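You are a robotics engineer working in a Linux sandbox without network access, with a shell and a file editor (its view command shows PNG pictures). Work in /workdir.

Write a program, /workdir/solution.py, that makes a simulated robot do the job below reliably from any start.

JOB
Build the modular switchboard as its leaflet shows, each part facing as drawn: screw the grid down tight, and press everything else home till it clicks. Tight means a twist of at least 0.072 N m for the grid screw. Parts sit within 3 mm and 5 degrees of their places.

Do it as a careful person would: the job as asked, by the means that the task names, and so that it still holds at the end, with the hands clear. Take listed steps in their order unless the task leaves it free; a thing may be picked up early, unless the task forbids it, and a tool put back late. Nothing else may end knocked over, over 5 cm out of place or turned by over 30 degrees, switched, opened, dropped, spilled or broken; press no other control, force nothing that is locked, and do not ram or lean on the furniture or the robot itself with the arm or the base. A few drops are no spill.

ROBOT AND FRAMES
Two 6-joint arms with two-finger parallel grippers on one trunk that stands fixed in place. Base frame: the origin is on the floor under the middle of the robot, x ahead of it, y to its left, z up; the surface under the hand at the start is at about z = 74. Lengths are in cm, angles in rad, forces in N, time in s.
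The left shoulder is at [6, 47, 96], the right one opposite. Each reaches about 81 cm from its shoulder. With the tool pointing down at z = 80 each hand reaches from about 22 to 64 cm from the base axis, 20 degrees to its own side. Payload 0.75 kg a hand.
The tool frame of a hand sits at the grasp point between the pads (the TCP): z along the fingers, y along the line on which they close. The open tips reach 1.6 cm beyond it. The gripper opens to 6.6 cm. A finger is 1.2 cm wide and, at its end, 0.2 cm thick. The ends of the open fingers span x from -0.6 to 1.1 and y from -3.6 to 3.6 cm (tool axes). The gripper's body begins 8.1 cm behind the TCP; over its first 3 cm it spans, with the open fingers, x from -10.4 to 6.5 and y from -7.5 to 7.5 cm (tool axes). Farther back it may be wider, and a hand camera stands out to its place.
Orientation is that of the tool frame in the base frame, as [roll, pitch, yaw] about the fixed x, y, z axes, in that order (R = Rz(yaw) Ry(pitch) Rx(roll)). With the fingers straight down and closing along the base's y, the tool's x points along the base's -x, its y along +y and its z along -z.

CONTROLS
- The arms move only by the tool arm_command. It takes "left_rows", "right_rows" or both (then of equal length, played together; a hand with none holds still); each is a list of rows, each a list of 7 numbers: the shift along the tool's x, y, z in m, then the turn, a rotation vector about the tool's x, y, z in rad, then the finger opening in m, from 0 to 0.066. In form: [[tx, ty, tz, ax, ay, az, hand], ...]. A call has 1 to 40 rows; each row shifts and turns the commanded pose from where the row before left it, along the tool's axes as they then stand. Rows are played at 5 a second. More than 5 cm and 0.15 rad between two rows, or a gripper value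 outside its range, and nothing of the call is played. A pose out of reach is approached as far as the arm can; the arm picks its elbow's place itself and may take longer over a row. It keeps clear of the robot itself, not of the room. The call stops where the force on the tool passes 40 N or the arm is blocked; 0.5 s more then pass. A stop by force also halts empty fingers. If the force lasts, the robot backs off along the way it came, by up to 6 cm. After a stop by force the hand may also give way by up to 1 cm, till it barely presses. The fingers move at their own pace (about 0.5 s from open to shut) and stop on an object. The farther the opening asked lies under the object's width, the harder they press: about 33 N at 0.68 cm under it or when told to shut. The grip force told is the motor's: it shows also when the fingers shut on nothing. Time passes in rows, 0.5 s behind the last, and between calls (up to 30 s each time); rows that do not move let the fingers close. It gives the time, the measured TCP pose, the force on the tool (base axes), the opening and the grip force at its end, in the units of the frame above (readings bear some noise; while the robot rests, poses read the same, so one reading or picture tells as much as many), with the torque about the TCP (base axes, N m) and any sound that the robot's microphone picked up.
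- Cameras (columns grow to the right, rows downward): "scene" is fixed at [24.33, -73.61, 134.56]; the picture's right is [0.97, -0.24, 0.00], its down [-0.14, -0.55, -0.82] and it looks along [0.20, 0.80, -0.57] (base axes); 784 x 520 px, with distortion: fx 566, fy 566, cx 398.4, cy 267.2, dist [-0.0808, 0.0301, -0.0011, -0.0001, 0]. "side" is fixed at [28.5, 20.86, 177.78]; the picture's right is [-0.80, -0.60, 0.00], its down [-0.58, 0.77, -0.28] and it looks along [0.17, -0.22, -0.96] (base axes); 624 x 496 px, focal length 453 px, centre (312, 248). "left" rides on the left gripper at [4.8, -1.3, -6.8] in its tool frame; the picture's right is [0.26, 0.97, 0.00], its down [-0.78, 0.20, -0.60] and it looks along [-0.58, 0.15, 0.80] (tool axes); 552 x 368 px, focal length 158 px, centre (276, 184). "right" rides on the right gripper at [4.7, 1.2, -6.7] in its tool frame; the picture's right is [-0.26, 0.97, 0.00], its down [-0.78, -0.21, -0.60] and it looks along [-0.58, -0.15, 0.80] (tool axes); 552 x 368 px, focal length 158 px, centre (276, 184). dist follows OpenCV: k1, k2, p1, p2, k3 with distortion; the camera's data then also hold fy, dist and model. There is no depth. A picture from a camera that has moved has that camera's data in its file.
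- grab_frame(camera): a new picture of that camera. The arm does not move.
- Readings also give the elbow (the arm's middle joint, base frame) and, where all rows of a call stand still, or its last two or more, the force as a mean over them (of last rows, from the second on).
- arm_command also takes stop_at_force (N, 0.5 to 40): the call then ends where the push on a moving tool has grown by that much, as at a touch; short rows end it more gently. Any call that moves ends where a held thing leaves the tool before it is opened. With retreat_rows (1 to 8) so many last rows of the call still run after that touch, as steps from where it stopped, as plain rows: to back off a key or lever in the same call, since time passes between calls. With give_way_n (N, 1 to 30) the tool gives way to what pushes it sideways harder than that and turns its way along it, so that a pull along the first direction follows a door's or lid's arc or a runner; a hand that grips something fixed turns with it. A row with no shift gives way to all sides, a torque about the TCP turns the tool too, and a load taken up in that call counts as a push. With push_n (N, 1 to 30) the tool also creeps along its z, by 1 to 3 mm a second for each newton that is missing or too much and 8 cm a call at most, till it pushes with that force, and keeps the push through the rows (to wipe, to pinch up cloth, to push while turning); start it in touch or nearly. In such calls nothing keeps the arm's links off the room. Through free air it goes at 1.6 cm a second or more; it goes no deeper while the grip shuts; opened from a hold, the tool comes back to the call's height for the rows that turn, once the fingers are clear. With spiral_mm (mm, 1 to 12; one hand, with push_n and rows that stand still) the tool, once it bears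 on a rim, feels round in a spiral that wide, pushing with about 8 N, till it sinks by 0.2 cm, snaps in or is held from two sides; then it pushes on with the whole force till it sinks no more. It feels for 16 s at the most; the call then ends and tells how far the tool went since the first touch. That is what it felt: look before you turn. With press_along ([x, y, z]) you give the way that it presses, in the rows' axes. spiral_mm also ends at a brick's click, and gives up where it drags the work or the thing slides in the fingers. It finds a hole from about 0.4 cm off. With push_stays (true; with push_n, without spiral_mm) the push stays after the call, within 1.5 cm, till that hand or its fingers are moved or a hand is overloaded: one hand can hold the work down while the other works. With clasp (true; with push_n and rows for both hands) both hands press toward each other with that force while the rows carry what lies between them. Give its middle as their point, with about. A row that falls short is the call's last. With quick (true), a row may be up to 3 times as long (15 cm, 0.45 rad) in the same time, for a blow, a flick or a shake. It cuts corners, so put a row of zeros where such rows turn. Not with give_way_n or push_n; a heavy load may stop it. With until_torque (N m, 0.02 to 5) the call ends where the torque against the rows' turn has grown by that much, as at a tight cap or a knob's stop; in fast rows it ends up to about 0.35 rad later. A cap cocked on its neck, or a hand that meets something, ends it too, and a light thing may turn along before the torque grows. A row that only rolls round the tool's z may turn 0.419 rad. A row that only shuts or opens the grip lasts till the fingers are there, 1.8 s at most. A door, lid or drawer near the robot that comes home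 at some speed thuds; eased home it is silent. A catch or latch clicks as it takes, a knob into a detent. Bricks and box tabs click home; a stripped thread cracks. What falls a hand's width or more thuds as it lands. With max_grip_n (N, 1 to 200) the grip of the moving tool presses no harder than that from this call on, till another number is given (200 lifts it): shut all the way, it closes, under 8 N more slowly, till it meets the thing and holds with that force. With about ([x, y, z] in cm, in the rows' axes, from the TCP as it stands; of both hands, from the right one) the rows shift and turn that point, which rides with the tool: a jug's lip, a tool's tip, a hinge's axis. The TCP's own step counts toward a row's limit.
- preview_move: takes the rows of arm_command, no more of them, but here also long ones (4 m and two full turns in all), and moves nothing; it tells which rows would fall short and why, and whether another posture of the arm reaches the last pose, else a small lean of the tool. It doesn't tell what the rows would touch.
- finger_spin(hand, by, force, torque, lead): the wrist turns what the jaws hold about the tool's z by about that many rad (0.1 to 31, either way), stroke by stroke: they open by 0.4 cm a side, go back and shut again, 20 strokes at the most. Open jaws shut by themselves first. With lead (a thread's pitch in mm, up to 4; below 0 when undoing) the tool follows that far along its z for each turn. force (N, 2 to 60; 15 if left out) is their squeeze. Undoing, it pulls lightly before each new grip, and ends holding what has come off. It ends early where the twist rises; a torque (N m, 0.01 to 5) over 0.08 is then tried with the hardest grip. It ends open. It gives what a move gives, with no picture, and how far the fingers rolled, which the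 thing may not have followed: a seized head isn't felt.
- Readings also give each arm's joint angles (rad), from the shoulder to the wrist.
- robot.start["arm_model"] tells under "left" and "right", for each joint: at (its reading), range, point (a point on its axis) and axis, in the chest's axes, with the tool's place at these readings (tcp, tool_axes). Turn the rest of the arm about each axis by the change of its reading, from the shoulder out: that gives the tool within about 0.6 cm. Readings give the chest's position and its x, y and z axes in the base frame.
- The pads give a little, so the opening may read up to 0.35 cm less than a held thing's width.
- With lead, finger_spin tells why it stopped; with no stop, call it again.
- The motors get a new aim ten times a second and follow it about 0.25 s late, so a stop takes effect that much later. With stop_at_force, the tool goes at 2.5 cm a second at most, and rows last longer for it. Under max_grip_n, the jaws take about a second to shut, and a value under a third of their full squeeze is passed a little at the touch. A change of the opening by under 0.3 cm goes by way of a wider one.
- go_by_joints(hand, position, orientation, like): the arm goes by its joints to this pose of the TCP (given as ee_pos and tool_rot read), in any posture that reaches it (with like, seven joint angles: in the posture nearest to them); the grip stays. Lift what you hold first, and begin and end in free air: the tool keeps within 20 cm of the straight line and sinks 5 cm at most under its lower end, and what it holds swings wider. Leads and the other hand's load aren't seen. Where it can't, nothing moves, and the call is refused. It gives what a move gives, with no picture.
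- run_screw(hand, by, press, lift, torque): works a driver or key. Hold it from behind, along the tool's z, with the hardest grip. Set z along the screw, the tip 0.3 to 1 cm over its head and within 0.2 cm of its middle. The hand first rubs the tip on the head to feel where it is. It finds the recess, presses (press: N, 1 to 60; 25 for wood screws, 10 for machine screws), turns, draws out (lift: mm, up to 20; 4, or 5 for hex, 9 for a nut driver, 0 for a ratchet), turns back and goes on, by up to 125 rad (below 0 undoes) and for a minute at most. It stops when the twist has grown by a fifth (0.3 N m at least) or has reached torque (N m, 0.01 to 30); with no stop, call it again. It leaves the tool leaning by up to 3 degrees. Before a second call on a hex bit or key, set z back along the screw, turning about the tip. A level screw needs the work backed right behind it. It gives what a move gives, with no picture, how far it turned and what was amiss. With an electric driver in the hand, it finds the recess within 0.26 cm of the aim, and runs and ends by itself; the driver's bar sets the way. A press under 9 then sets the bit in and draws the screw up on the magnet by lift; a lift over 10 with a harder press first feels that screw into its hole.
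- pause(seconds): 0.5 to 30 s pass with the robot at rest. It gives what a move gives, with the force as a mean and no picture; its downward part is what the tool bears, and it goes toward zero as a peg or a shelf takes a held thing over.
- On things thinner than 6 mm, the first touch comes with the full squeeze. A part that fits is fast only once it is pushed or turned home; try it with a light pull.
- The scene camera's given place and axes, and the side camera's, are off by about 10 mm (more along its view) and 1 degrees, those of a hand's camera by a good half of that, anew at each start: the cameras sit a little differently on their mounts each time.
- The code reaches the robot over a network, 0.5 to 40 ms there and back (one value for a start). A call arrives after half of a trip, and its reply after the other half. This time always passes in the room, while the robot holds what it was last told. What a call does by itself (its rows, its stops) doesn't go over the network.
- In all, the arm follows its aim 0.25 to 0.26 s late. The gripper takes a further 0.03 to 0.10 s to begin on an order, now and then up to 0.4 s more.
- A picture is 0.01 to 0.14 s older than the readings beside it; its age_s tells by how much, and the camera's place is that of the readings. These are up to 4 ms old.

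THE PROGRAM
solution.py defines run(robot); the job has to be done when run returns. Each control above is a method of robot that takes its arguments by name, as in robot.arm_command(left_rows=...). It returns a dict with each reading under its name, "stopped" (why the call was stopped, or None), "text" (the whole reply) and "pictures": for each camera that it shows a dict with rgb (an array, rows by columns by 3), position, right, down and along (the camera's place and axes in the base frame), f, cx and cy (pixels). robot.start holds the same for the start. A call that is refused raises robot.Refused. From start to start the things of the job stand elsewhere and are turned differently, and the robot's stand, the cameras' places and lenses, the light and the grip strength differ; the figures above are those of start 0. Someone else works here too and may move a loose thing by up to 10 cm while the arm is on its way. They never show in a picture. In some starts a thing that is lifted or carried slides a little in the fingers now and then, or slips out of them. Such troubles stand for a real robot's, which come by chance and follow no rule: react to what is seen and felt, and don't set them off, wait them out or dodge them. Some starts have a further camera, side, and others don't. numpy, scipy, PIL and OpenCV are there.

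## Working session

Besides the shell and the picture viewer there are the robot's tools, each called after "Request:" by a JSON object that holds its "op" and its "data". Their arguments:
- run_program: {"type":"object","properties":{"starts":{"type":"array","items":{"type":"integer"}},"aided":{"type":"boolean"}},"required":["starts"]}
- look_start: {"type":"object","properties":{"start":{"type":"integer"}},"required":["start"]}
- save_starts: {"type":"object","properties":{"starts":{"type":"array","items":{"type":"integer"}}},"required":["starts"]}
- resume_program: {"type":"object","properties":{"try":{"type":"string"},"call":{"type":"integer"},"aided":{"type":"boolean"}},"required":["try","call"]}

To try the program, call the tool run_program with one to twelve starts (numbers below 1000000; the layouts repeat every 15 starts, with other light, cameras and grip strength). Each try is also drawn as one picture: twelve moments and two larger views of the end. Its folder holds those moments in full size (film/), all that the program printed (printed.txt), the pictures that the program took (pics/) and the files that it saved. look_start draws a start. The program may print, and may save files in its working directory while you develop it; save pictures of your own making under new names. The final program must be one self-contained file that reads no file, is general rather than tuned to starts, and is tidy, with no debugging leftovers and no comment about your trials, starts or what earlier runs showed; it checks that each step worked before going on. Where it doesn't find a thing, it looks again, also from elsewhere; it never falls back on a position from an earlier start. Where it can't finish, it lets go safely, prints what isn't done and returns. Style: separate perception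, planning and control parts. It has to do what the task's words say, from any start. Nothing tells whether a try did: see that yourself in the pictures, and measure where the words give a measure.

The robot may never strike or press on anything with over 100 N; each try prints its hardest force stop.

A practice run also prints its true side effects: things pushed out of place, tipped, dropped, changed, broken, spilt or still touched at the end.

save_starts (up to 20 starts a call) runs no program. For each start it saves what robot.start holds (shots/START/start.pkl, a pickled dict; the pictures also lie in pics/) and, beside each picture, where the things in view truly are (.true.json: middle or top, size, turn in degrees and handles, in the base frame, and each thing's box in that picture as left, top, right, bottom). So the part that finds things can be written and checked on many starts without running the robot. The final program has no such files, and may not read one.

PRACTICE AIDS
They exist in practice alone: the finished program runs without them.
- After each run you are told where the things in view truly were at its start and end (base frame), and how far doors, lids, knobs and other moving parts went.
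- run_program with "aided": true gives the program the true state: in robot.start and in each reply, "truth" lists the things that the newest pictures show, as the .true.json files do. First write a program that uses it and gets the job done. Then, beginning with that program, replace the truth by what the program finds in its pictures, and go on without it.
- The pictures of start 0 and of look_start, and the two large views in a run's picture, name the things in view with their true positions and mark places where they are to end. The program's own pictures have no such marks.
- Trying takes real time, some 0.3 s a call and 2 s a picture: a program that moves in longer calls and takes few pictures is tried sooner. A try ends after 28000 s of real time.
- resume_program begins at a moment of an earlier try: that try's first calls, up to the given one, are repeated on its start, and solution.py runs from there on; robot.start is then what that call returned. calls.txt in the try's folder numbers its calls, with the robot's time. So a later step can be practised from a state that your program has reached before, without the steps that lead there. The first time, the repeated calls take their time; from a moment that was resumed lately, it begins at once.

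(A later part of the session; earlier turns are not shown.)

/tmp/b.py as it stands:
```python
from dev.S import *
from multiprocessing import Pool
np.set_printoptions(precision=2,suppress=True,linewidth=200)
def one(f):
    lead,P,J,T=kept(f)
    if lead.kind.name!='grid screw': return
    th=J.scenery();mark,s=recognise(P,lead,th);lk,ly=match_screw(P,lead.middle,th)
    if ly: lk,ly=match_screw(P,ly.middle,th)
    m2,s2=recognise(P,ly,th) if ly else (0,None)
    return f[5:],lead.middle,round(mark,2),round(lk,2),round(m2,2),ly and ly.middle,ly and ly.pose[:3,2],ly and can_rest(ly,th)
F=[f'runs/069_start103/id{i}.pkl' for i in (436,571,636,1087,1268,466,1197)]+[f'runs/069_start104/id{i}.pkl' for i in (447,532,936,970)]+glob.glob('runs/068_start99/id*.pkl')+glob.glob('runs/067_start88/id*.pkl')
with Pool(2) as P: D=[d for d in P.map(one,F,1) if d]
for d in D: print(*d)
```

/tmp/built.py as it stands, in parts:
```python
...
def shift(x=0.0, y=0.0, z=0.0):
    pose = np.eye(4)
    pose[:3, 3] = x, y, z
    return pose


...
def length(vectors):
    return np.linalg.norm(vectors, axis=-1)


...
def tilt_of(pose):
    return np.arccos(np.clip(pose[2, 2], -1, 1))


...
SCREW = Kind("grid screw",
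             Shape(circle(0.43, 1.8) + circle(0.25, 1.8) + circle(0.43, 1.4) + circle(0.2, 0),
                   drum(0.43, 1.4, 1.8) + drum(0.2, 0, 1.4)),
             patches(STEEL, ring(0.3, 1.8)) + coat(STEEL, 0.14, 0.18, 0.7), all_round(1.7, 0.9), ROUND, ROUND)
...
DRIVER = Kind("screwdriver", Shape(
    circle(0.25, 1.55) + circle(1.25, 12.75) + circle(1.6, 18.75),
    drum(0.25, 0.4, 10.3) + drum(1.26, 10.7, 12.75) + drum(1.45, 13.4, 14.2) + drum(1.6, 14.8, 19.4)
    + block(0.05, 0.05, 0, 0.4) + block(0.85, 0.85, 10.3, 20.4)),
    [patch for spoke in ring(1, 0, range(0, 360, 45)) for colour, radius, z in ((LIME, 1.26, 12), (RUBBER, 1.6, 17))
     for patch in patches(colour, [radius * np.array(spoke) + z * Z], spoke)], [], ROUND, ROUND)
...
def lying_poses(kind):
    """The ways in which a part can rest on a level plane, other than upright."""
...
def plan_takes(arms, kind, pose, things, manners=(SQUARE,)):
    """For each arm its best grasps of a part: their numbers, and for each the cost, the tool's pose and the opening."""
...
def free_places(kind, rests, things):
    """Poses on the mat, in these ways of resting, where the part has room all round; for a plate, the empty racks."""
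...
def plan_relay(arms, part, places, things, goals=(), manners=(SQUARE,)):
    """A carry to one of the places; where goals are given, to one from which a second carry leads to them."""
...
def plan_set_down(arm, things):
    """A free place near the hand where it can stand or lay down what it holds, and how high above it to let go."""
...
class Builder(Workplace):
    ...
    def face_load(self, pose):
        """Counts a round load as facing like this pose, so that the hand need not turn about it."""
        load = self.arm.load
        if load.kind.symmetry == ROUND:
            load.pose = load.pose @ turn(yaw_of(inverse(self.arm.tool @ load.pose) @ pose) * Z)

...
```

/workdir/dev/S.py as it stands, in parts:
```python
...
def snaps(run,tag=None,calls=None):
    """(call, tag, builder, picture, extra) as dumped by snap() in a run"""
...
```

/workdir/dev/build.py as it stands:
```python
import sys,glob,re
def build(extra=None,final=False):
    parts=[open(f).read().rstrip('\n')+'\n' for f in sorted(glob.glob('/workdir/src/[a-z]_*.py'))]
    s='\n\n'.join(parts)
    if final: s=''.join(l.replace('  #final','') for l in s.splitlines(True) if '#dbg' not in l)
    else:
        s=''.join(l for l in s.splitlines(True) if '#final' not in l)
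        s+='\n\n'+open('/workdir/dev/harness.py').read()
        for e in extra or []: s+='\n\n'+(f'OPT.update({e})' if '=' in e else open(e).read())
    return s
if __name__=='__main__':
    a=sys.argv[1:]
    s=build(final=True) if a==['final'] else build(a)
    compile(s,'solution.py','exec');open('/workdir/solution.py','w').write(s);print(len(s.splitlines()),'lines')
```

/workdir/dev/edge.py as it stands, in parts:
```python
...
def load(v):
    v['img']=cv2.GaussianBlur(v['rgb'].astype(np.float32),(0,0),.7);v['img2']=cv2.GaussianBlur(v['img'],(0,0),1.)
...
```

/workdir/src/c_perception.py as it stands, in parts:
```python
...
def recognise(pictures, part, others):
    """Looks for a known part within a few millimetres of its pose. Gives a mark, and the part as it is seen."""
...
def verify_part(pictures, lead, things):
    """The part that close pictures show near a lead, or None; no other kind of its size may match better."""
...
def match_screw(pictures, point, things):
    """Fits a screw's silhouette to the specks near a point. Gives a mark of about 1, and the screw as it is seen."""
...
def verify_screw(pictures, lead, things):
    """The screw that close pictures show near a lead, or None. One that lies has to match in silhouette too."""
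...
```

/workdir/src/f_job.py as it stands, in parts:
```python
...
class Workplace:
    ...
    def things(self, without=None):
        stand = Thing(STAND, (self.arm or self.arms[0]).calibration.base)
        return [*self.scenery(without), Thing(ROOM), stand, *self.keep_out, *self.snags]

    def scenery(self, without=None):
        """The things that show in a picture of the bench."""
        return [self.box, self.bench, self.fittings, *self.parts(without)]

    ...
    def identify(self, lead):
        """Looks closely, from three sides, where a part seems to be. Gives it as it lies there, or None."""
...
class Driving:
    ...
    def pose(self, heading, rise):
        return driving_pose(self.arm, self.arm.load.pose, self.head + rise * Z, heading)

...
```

```bash
cd /workdir && sed -n 170,207p src/f_job.py; sed -n 1040,1125p src/f_job.py; sed -n 215,242p src/d_planning.py; grep -n "def clearance" -A18 src/d_planning.py
```

```text
                         for low, high, z in areas]
            areas = [area for area in areas if np.less(area[0], area[1]).all()]
            wanted = [kind for kind in kinds if (kind.shape.radius > 8) == big]
            found += find_parts(pictures, wanted, areas, self.scenery() + found, least)
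        return found

    def adopt(self, part):
        say('found', part.kind.name, pp(part.pose), getattr(part, 'mark', ''), part.evidence)  #dbg
        self.loose.append(part)
        if part.kind is DRIVER and self.driver_home is None:
            self.driver_home = part.pose

    def discover(self, pictures, around=None):
        """Adds the missing parts that stand plainly on the bench."""
        for part in self.spot(pictures, self.missing(), around):
            self.adopt(part)

    def identify(self, lead):
        """Looks closely, from three sides, where a part seems to be. Gives it as it lies there, or None."""
        distance = 12.5 + 0.4 * length(lead.shape.high - lead.shape.low)
        sides = ring(0.55, 0, self.dice.uniform(0, 120) + np.array([0, 120, 240]))
        pictures = sum((self.view(lead.middle, distance, sides=[side], avoid=[lead]) for side in sides), [])
        part = (verify_screw if lead.kind is SCREW else verify_part)(pictures, lead, self.scenery())
        say('identify', lead.kind.name, pp(lead.pose), part and pp(part.pose))  #dbg
        keep('id', lead, pictures, self)  #dbg
        return part

    def leads(self, pictures, part, around):
        """Poses near a point in which the pictures may show the lost part."""
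        things = self.scenery()
        yield from self.spot(pictures, [part.kind], around, SURE - 0.2 * (part.kind is SCREW))
        marked = [recognise(pictures, part, things)] if length(part.middle - around) < 10 else []
        if part.kind is SCREW:
            marked += [(mark - 0.3, screw) for mark, screw in find_screws(pictures, around, 10, things)[:2]]
        else:
            marked.append(find_fallen(pictures, part.kind, around, 10, things))
        yield from (seen for mark, seen in marked if mark > LIKELY)

            if arm.q[4] < -0.4:
                self.lift(3)
            arm.move_joints(arm.station(-0.6))
            arm.move_joints(arm.station(1.1))

    def tighten(self, seat):
        self.raise_driver()
        print(f"A grid screw took a twist of {Driving(self, seat).tighten():.2f} N m.")

    def return_driver(self):
        """Lays the screwdriver back into its rest; by way of the empty rack, for another hold, if that is far off."""
        arm = self.arms[0]
        self.level_driver()
        for _ in range(3):
            if arm.load:
                self.check_hold(arm.picture())
                self.set_down(*plan_laying(arm, [self.driver_home, DRIVER_RELAY], self.things()))
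                self.confirm(self.loose[-1], arm.picture())
            driver, = self.supply(DRIVER)
            ends = [0 * Z, HANDLE * Z]
            if length(apply(driver.pose, ends) - apply(self.driver_home, ends)).max() < 2.5:
                return self.sight_grid()
            carry = plan_handling(arm, shift(z=0.35) @ self.driver_home, FAR_HOLDS, self.things(driver))
            if np.isinf(carry.cost) or not (self.take_driver([carry.held]) or self.take_driver(FAR_HOLDS)):
                self.reconsider(driver)
        raise Failure("the screwdriver does not get back into its rest")

    def recover(self):
        """Frees the working hand after a step has failed."""
        for arm in self.arms:
            if arm.opening == 0:
                arm.grip(0 if arm.load else arm.width + 0.6)
            if arm.load and arm.width < EMPTY:
                self.lost.append(Part(arm.load.kind, arm.wake @ arm.load.pose))
                arm.load = None
        self.level_driver()
        arm = self.arm
        if arm and not arm.load:
            self.lift(np.clip(8 - apply(arm.tool, FINGERTIP)[2], 0, 4))
        if arm and arm.load:
            if arm.load.kind is DRIVER:
                place, fall = plan_laying(arm, [self.driver_home, DRIVER_RELAY], self.things())
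            else:
                place, fall = plan_set_down(arm, self.things())
            try:
                self.set_down(place, fall)
            except Failure:
                if not arm.load or arm.width < EMPTY:
                    raise
                self.feel_down(place)

    def persist(self, step, attempts=30):
        self.deadline = self.clock + PATIENCE
        for attempt in range(attempts):
            try:
                if attempt:
                    self.recover()
                return step()
            except SETBACKS as failure:
                say('FAILURE', failure if isinstance(failure, Failure) else _tb.format_exc())  #dbg
                if attempt == attempts - 1 or self.clock > self.deadline:
                    raise

    def build(self):
        for _, step in self.steps():  #final
        for _, step in self.steps()[self.progress:]:  #dbg
            if not checkpoint(self): self.progress += 1; continue  #dbg
            self.persist(step)
            self.progress += 1

    def withdraw(self):
        """Puts down whatever is still held and takes the hand out of the way."""
        for step in (self.recover, self.recover, lambda: self.travel(self.arm.rest)) if self.arm else ():
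            with contextlib.suppress(*SETBACKS):
                step()


def run(robot):
    job = Job(robot)  #final
    job = restored(robot) or Job(robot)  #dbg
    try:
        job.build()
        print("The switchboard is built.")
    except SETBACKS as failure:
        print(f"Stopped because {failure}. Not done: " + ", ".join(name for name, _ in job.steps()[job.progress:]))
    job.withdraw()
        return [pose @ self.take, self.goal @ inverse(self.held), *(self.then.ends(self.goal) if self.then else ())]


def cheapest(carries):
    return min(carries, key=lambda carry: carry.cost, default=Carry())


def plan_takes(arms, kind, pose, things, manners=(SQUARE,)):
    """For each arm its best grasps of a part: their numbers, and for each the cost, the tool's pose and the opening."""
    tools, widths, drawbacks = grasps(kind)
    takes, openings = map(np.array, zip(*(askew(pose @ tools, widths, *manner) for manner in manners)))
    options = []
    for arm in arms:
        costs = np.array([grasp_costs(arm, *each, things) for each in zip(takes, openings)])
        costs += SKEW_COST * length(np.subtract(manners, manners[0]))[:, None] + drawbacks
        if kind is SCREW and Part(kind, pose).exposed:  # a hand that grazes the box swerves into the screw
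            hand, able = hand_points(widths.max() + FINGER_GAP, arm.calibration.mount), np.isfinite(costs)
            costs[able] += (np.maximum(0.3 - clearance(hand, takes[able], [Thing(BOX)]), 0) / 0.1) ** 2
        usable = np.argsort(costs.min(0))[:min(np.isfinite(costs.min(0)).sum(), 150)]
        best = costs.argmin(0)[usable], usable
        options += [(arm, usable, costs[best], takes[best], openings[best])] if len(usable) else []
    return options


def plan_direct(arms, kind, pose, goals, things, gap=FINGER_GAP, options=None):
    """The best way to move a part to one of the goals in a single grasp, which opens by the gap there."""
    tools, widths, _ = grasps(kind)
    options, carries = plan_takes(arms, kind, pose, things) if options is None else options, []
39:def clearance(body, tools, things):
40-    """For each tool pose, the least room between the body (points with their margins) and the things."""
41-    points, margins = body
42-    if tools[..., 0, 0].size * len(points) > 40_000:
43-        return np.concatenate([clearance(body, half, things) for half in np.array_split(tools, 2)])
44-    placed = points @ np.swapaxes(tools[..., :3, :3], -1, -2) + tools[..., None, :3, 3]
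45-    room = np.full(placed.shape[:-1], 5.0)
46-    for thing in things:
47-        local = apply(inverse(thing.pose), placed)
48-        near = ((local > thing.shape.low - 4) & (local < thing.shape.high + 4)).all(-1)
49-        room[near] = np.minimum(room[near], thing.shape.distance(local[near]))
50-    return (room - margins).min(-1)
51-
52-
53-def within_reach(arm, tool, pivot=np.zeros(3)):
54-    """The tool pose, leant towards the shoulder about a point of its frame till the arm can reach it."""
55-    shoulder = apply(arm.calibration.base, arm.linkage.shoulder)
56-    for _ in range(45):
57-        if length(tool[:3, 3] - tool[:3, 2] * arm.linkage.hand - shoulder) < arm.linkage.span - 1.2:
```

```bash
cd /workdir && cat > /tmp/a.py <<'EOF'
from dev.ed import sub
sub('c', '''        marks = -0.2 * np.clip(hovering - 0.15, 0, 0.7)
''', '''        leaning = min(abs(tilt_of(pose) - tilt) for tilt in (0, tilt_of(lying_poses(SCREW)[0]), np.pi))
        marks = -0.2 * np.clip(hovering - 0.15, 0, 0.7) - 0.25 * np.clip(leaning - 0.1, 0, 0.3)
''')
sub('c', '''    likeness, lying = match_screw(pictures, lead.middle, things)
    if lying is None or likeness + max(mark, recognise(pictures, lying, things)[0]) < 1.42:
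''', '''    lying = match_screw(pictures, lead.middle, things)[1] or lead
    likeness, lying = match_screw(pictures, lying.middle, things)
    if lying is None or likeness + max(mark, recognise(pictures, lying, things)[0]) < 1.33:
''')
sub('f', '''                if attempt == attempts - 1 or self.clock > self.deadline:
                    raise

    def build''', '''                if attempt == attempts - 1 or self.clock > self.deadline:
                    raise
                print(f"Trying again, as {failure}.")

    def build''')
EOF
python3 - < /tmp/a.py && python3 dev/build.py clock=4500 && time python3 - < /tmp/b.py
```

```text
3338 lines
069_start103/id436.pkl [-12.3    9.2    0.25] 0.51 0.67 0.71 [-12.9    9.7   -0.95] [ 0.85 -0.49  0.17] False
069_start103/id571.pkl [-12.69   8.63  -0.3 ] 0.46 0.64 0.7 [-12.89   9.73  -0.9 ] [ 0.85 -0.49  0.17] True
069_start103/id636.pkl [-12.52   9.38  -0.31] 0.46 0.68 0.71 [-13.02   9.78  -0.84] [ 0.93 -0.34  0.16] True
069_start103/id1087.pkl [-13.19  11.03  -0.3 ] 0.5 0.68 0.71 [-12.99   9.73  -0.9 ] [ 0.85 -0.49  0.17] True
069_start103/id1268.pkl [-12.4    9.7   -0.84] 0.55 0.64 0.7 [-12.9    9.7   -0.84] [ 0.85 -0.49  0.17] True
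069_start103/id466.pkl [14.04 -1.41  0.9 ] 0.06 0.69 0.68 [15.14 -2.41  1.61] [-0.17  0.97  0.16] True
069_start103/id1197.pkl [-14.53 -30.    -0.3 ] 0.34 0.56 0.68 [-15.53 -29.3   -0.84] [-0.17  0.97  0.16] True
069_start104/id447.pkl [13.16 -7.17  0.55] 0.62 0.82 0.58 [12.26 -7.77  0.36] [ 0.97 -0.17  0.16] True
069_start104/id532.pkl [12.29 -7.65  0.9 ] 0.25 0.75 0.51 [12.29 -7.75  0.36] [ 0.97 -0.17  0.16] True
069_start104/id936.pkl [12.56 -6.66  0.9 ] 0.1 0.93 0.71 [12.26 -7.76  0.36] [ 0.97 -0.17  0.16] True
069_start104/id970.pkl [11.87 -8.04  0.9 ] 0.19 0.66 0.65 [12.37 -7.74  0.36] [ 0.97 -0.17  0.16] True
068_start99/id449.pkl [ 17.77 -36.78   0.36] 0.52 0.88 0.52 [ 17.77 -36.78   0.36] [ 0.85 -0.49  0.16] True
068_start99/id716.pkl [  4.12 -25.45   0.9 ] 0.09 0.75 0.0 [  2.52 -24.45   0.46] [ 0.49 -0.85  0.17] False
068_start99/id725.pkl [ -2.93 -18.4    0.3 ] 0.77 0.95 0.73 [ -2.93 -18.3    0.36] [0.   0.99 0.16] True
067_start88/id550.pkl [-10.8    9.     0.36] 0.8 0.87 0.81 [-10.8    9.1    0.36] [-0.97 -0.17  0.16] True
067_start88/id592.pkl [-14.72  29.12  -0.3 ] 0.24 0.47 0.25 [-16.02  30.62  -0.3 ] [0. 0. 1.] False
067_start88/id601.pkl [-4.4  25.4   0.36] 0.75 0.92 0.69 [-4.3  25.4   0.36] [-0.97  0.17  0.16] True
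real	0m23.549s
user	0m43.811s
sys	0m0.153s
```

```bash
cd /workdir && grep -n "identify(" src/*.py; cat > /tmp/a.py <<'EOF'
from dev.ed import sub
sub('c', '''def verify_screw(pictures, lead, things):
    """The screw that close pictures show near a lead, or None. One that lies has to match in silhouette too."""
''', '''def verify_screw(pictures, lead, things, expected):
    """The screw that close pictures show near a lead, or None.

    One that lies has to match in silhouette too, and the better if it is not where it is expected.
    """
''')
sub('c', '''recognise(pictures, lying, things)[0]) < 1.33:''', '''recognise(pictures, lying, things)[0]) < (1.25 if expected else 1.4):''')
sub('f', '''    def identify(self, lead):''', '''    def identify(self, lead, expected=True):''')
sub('f', '''        part = (verify_screw if lead.kind is SCREW else verify_part)(pictures, lead, self.scenery())
''', '''        if lead.kind is SCREW:
            part = verify_screw(pictures, lead, self.scenery(), expected)
        else:
            part = verify_part(pictures, lead, self.scenery())
''')
sub('f', '''if found := self.identify(lead):''', '''if found := self.identify(lead, length(lead.middle - part.middle) < 5):''')
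EOF
python3 - < /tmp/a.py && python3 dev/build.py clock=4500 && grep -n "def snaps" -A22 dev/S.py; grep -n "def plan_carry" -A32 src/d_planning.py; grep -n "plan_carry(" src/f_job.py; grep -n "def plan_set_down" -A22 src/d_planning.py
```

```text
src/f_job.py:160:            if part := self.identify(lead):
src/f_job.py:187:    def identify(self, lead):
src/f_job.py:224:                    if found := self.identify(lead):
3344 lines
163:def snaps(run,tag=None,calls=None):
164-    """(call, tag, builder, picture, extra) as dumped by snap() in a run"""
165-    LG=readlog(run);f=open(f'/workdir/runs/{run}/snaps.pkl','rb')
166-    while True:
167-        try: i,t,blob=pickle.load(f)
168-        except EOFError: return
169-        if (tag and t!=tag) or (calls is not None and i not in calls): continue
170-        R=Replayer(LG,i-1);u=pickle.Unpickler(io.BytesIO(blob));u.persistent_load=lambda k:R if k=='robot' else None if k=='none' else eval(k);J,x=u.load()
171-        p=J.arm.picture();p.raw=LG[i][2]['pictures'][J.arm.side]['rgb'];p.truth=R.truth;p.origin=origin(J.arm);R.i-=1
172-        yield i,t,J,p,x
173-def helds(kind=None):
174-    for d in pickle.load(open('/workdir/dev/held.pkl','rb')):
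175-        if kind is None or d['kind']==kind.name:
176-            raw=cv2.imdecode(d['png'],1);p=Picture(dict(rgb=raw,f=d['f'],cx=276,cy=184),None,d['w'],d['mount'],d['camera']);p.raw=raw
177-            p.__dict__.update({k:d[k] for k in('run','call','holds','pose','purchase','side','true')});p.kind={'screwdriver':DRIVER,'socket':SOCKET}.get(d['kind']) or kind_of(d['kind']);yield p
178-def cal_pictures(LG,side):
179-    """arm (with mount learnt) and the list of (reply, grab reply) of its pictures from find_box on"""
180-    a=Arm(Stub(LG[0][2]),side,set());L=[];last=None
181-    for n,kw,r in LG[1:]:
182-        if isinstance(r,str): continue
183-        if n!='grab_frame': last=r
184-        elif kw['camera']==side:
185-            r=copy.deepcopy(r)
340:def plan_carry(arms, parts, seat_pose, things, loose):
341-    """The next part to take, and its carry: one of these like parts, or a loose one that is in the hand's way."""
342-    best = plan_towards(arms, parts, seat_pose, things)
343-    if best[1].cost < CRAMPED:
344-        return best
345-    movable = [other for other in loose if other not in parts and other.exposed]
346-    part, carry = plan_towards(arms, parts, seat_pose, [thing for thing in things if thing not in movable])
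347-    if carry.cost + CRAMPED < best[1].cost + RELAY_COST:
348-        ends = np.array(carry.ends(part.pose))
349-        kept_free = [Thing(Shape(solids=block(9, 5, -12, 2, -2)), end) for end in ends]
350-        nuisance = {other: crowding_cost(carry.arm, ends, carry.opening, [other]).max()
351-                    + 99 * (clearance((part.shape.surface(), 0), carry.goal, [other]) < 1) for other in movable}
352-        for other in sorted((other for other in movable if nuisance[other] > 2), key=nuisance.get, reverse=True):
353-            around = [thing for thing in things if thing is not other]
354-            aside = plan_relay(arms, other, free_places(other.kind, [shift()], around + kept_free), around)
355-            if aside.cost + 4 < best[1].cost:
356-                return other, aside
357-    return best
358-
359-
360-def plan_set_down(arm, things):
361-    """A free place near the hand where it can stand or lay down what it holds, and how high above it to let go."""
362-    kind = arm.load.kind
363-    lying = [rest @ t for rest in lying_poses(kind) for t in kind.turns(kind.outlines)]
364-    for rests, fall in (([shift()], 0), (lying, 0), ([shift(), *lying], 0.5), ([shift(), *lying], 1.2)):
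365-        places = free_places(kind, rests, things)
366-        tools = shift(z=fall) @ places @ inverse(arm.load.pose)
367-        costs = posture_cost(arm, tools) + 0.05 * length(tools[:, :3, 3] - arm.tool[:3, 3])
368-        costs += toppling_cost(kind, places, things)
369-        near = np.argsort(costs)[:200]
370-        costs = costs[near] + crowding_cost(arm, tools[near], arm.width + FINGER_GAP, things)
371-        if np.isfinite(costs).any():
372-            return places[near[costs.argmin()]], fall
636:            part, carry = plan_carry(self.arms, parts, release, self.things(), self.loose)
360:def plan_set_down(arm, things):
361-    """A free place near the hand where it can stand or lay down what it holds, and how high above it to let go."""
362-    kind = arm.load.kind
363-    lying = [rest @ t for rest in lying_poses(kind) for t in kind.turns(kind.outlines)]
364-    for rests, fall in (([shift()], 0), (lying, 0), ([shift(), *lying], 0.5), ([shift(), *lying], 1.2)):
365-        places = free_places(kind, rests, things)
366-        tools = shift(z=fall) @ places @ inverse(arm.load.pose)
367-        costs = posture_cost(arm, tools) + 0.05 * length(tools[:, :3, 3] - arm.tool[:3, 3])
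368-        costs += toppling_cost(kind, places, things)
369-        near = np.argsort(costs)[:200]
370-        costs = costs[near] + crowding_cost(arm, tools[near], arm.width + FINGER_GAP, things)
371-        if np.isfinite(costs).any():
372-            return places[near[costs.argmin()]], fall
373-    raise Failure(f"there is no place to put the {kind.name} down")
374-
375-
376-def plan_press(arms, part, point, things):
377-    """The arm, the opening and the tool's pose with which the fingertips touch the part on both sides of the point."""
378-    tools, widths, _ = grasps(part.kind)
379-    tools, openings = part.pose @ tools, (0.78 if part.kind is FAN else 0.5) * widths
380-    lowest = FINGERTIP - np.clip(5 * tools[:, 2, :1], -0.48, 0.48) * X
381-    tools[:, :3, 3] = point - (tools[:, :3, :3] @ lowest[..., None])[..., 0]
382-    costs = np.array([grasp_costs(arm, shift(z=0.2) @ tools, openings, things) for arm in arms])
```

```bash
cd /workdir && sed -n 150,164p src/f_job.py; sed -n 626,645p src/f_job.py; sed -n 420,462p src/f_job.py; cat > /tmp/a.py <<'EOF'
from dev.S import *
import time
np.set_printoptions(precision=2,suppress=True,linewidth=200)
for i,t,J,p,x in snaps('069_start104','confirm',(385,)):
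    part=x[0] if isinstance(x,(tuple,list)) else x
    print(part.kind.name, part.pose[:3,3], part.exposed)
    t0=time.time();o=plan_takes(J.arms,part.kind,part.pose,J.things(part));print(time.time()-t0,[(a.side,len(u),c[:3]) for a,u,c,*_ in o])
    far=shift(200,0,0)@part.pose
    print(plan_takes(J.arms,part.kind,far,J.things(part)))
    th=J.things(part)
    t0=time.time();c=plan_relay(J.arms,part,free_places(SCREW,[shift()],th),th);print(time.time()-t0,c.cost,c.goal[:3,3])
for i,t,J,p,x in snaps('069_start103','hold',(399,)):
    print(plan_set_down(J.arm,J.things()))
for k in dict.fromkeys(s.kind for s in SEATS) if 'SEATS' in globals() else ():
    print(k.name,[round(w,2) for *_,w in k.grips])
print(DRIVER.grips)
EOF
python3 - < /tmp/a.py
```

```text
        mark, driver = recognise(pictures, Part(DRIVER, DRIVER_RESTING), [self.box])
        if mark > LIKELY + 0.1 and DRIVER in self.missing():
            self.adopt(driver)
        self.discover(pictures)
        for x, y in ((13, -10), (12, -34), (2, -19), (-9, -13), (-9, -31), (3, -37), (14, -21), (-12, -2),
                     (11, 27), (-4, 27)):
            if any(kind.plate == (y > 0) for kind in self.missing()):
                pictures += self.view([x, y, 2], 22 if y > 0 else 15)
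                self.discover(pictures, np.array([x, y]))
        for lead in self.spot(pictures, self.missing(), None, LIKELY):
            if part := self.identify(lead):
                self.adopt(part)

    def spot(self, pictures, kinds, around, least=SURE):
        """The parts of these kinds that the pictures show on level ground, anywhere or within 14 cm of a point."""
            self.travel(within_reach(arm, shift(z=clear) @ self.place_of(seat) @ twist @ inverse(arm.load.pose)))
            self.align(seat, twist, clear, 0.15, 3)
            if self.feel_in(seat, twist, spots):
                return
        raise Failure(f"the {seat.kind.name} does not go into its seat")

    def bring(self, seat):
        """Fetches a part for the seat; it changes hands or grasps on the mat where one grasp cannot do it."""
        for _ in range(10):
            parts, release = self.supply(seat.kind), shift(z=seat.release) @ self.place_of(seat)
            part, carry = plan_carry(self.arms, parts, release, self.things(), self.loose)
            if np.isinf(carry.cost):
                self.reconsider(part)
            if part.kind is ROCKER and part.evidence < 8 and not part.inspected and tilt_of(part.pose) < 0.5:
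                self.inspect(part)
                continue
            say('PLAN', part.kind.name, pp(part.pose), carry.arm.side, carry.cost, carry.final or pp(carry.goal), 'tool', pp(part.pose @ carry.take @ FINGERS_DOWN), pp(carry.goal @ inverse(carry.held) @ FINGERS_DOWN))  #dbg
            if carry.final and part.kind.plate:
                self.use(carry.arm).opening = carry.opening
                self.travel(within_reach(carry.arm, shift(z=1.2) @ carry.goal @ inverse(carry.held)))
        raise Failure(f"no hand can take the {part.kind.name} where it lies")

    def let_go(self, pose):
        """Opens the fingers round the load, which then has this pose, and draws them off upwards.

        They do not stop at the width of a broader portion of it, on which they would wedge.
        """
        arm, part = self.arm, self.arm.load
        wedging = np.array([width for *_, width in part.kind.grips if width > arm.width + 0.8]) - arm.width
        for gap in (gap for gap in (1.1, 0.8, 0.6, 0.45) if (abs(wedging - gap) > 0.25).all()):
            hand = hand_points(arm.width + gap, arm.calibration.mount)
            if clearance(hand, shift(z=0.3) @ arm.tool, self.things()) > (0.35 if gap > 1 else 0.05):
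                break
        arm.grip(arm.width + gap, 4)
        arm.load, part.pose = None, pose
        self.back_off()
        return part

    def face_load(self, pose):
        """Counts a round load as facing like this pose, so that the hand need not turn about it."""
        load = self.arm.load
        if load.kind.symmetry == ROUND:
            load.pose = load.pose @ turn(yaw_of(inverse(self.arm.tool @ load.pose) @ pose) * Z)

    def set_down(self, place, fall=0.0):
        """Stands the load on the mat, or lets it fall the last little way."""
        arm = self.arm
        self.travel(within_reach(arm, shift(z=fall + 1) @ place @ inverse(arm.load.pose)))
        self.check_hold(arm.picture())
        if arm.load.kind is not DRIVER:
            self.face_load(place)
        for rise in (0.3, -0.1):
            goal = within_reach(arm, shift(z=fall + rise) @ place @ inverse(arm.load.pose), PAD)
            arm.go(goal, 0.1)
            arm.settle(goal, learn=rise > 0)
        say('set down', dd(difference(arm.tool @ arm.load.pose, place)), arm.force)  #dbg
        self.loose.append(self.let_go(place))

    def align(self, seat, twist, rise, tolerance, tries):
        """Brings the load by sight over its seat, offset by the twist. Gives that pose as the arm has to take it."""
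        arm, radius = self.arm, length(seat.kind.shape.high[:2])
        for _ in range(tries):
            target = self.sight_seat(seat) @ twist
grid screw [11.34 -7.64  0.01] True
0.24349451065063477 [('right', 3, array([21.94, 23.67, 24.59]))]
[]
0.2722179889678955 37.480656744017416 [  8.9 -35.    0. ]
[]
```

```bash
cd /workdir && cat > /tmp/a.py <<'EOF'
from dev.S import *
import time
np.set_printoptions(precision=2,suppress=True,linewidth=200)
seen=set()
for i,t,J,p,x in snaps('069_start103','hold'):
    k=J.arm.load.kind
    if k in seen and not 380<i<410: continue
    seen.add(k)
    pl,fall=plan_set_down(J.arm,J.things());J.face_load(pl)
    print(i,k.name,pl[:3,3],fall,round(J.arm.width,2),[round(w,2) for *_,w in k.grips], np.array([width for *_, width in k.grips if width > J.arm.width + 0.8]) - J.arm.width)
EOF
python3 - < /tmp/a.py; python3 dev/build.py final; awk 'length>120' solution.py; python3 - < dev/lint.py; grep -n "say(\|#dbg\|#final\|snap(\|keep(\|pickle\|open(" solution.py; rm -rf bak/src_070; cp -r src bak/src_070; cp solution.py bak/solution_070.py
```

```text
147 blue neutral bar [ 13.4 -20.    0. ] 0 1.69 [1.8, 1.8, 1.8, 1.0, 1.0, 0.78, 0.78, 0.78] []
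179 green earth bar [ 14.9 -21.5   0. ] 0 1.69 [1.8, 1.8, 1.8, 1.0, 1.0, 0.78, 0.78, 0.78] []
212 module grid [-4.  27.   2.2] 0 2.62 [2.7, 2.7] []
249 grid screw [ -1.6 -32.    0. ] 0 0.79 [0.9, 0.9, 0.9, 0.9, 0.9, 0.9] []
386 grid screw [ 14.9 -23.    0. ] 0 0.79 [0.9, 0.9, 0.9, 0.9, 0.9, 0.9] []
389 grid screw [ 14.9 -17.    0. ] 0 0.78 [0.9, 0.9, 0.9, 0.9, 0.9, 0.9] []
403 grid screw [  4.4 -38.    0. ] 0 0.79 [0.9, 0.9, 0.9, 0.9, 0.9, 0.9] []
3164 lines
clash ('verify_part', 3) kind
clash ('plan_set_down', 2) costs
clash ('let_go', 2) gap
clash ('align', 6) _
unused {'run'} {'run'} set()
```

```bash
cd /workdir && cat > /tmp/a.py <<'EOF'
from dev.ed import sub
sub('f', '''        for gap in (gap for gap in (1.1, 0.8, 0.6, 0.45) if (abs(wedging - gap) > 0.25).all()):
''', '''        gaps = np.array([1.1, 0.8, 0.6, 0.45])
        for gap in gaps[(abs(wedging - gaps[:, None]) > 0.25).all(1)]:
''')
import numpy as np
gaps = np.array([1.1, 0.8, 0.6, 0.45])
for w in (np.array([])-1.0, np.array([1.8,1.8])-0.7): print(gaps[(abs(w - gaps[:, None]) > 0.25).all(1)])
EOF
python3 - < /tmp/a.py; python3 dev/build.py final; awk 'length>120' solution.py; python3 -c "import solution"; rm -rf bak/src_070; cp -r src bak/src_070; cp solution.py bak/solution_070.py
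```

```text
[1.1  0.8  0.6  0.45]
[0.8  0.6  0.45]
3165 lines
```

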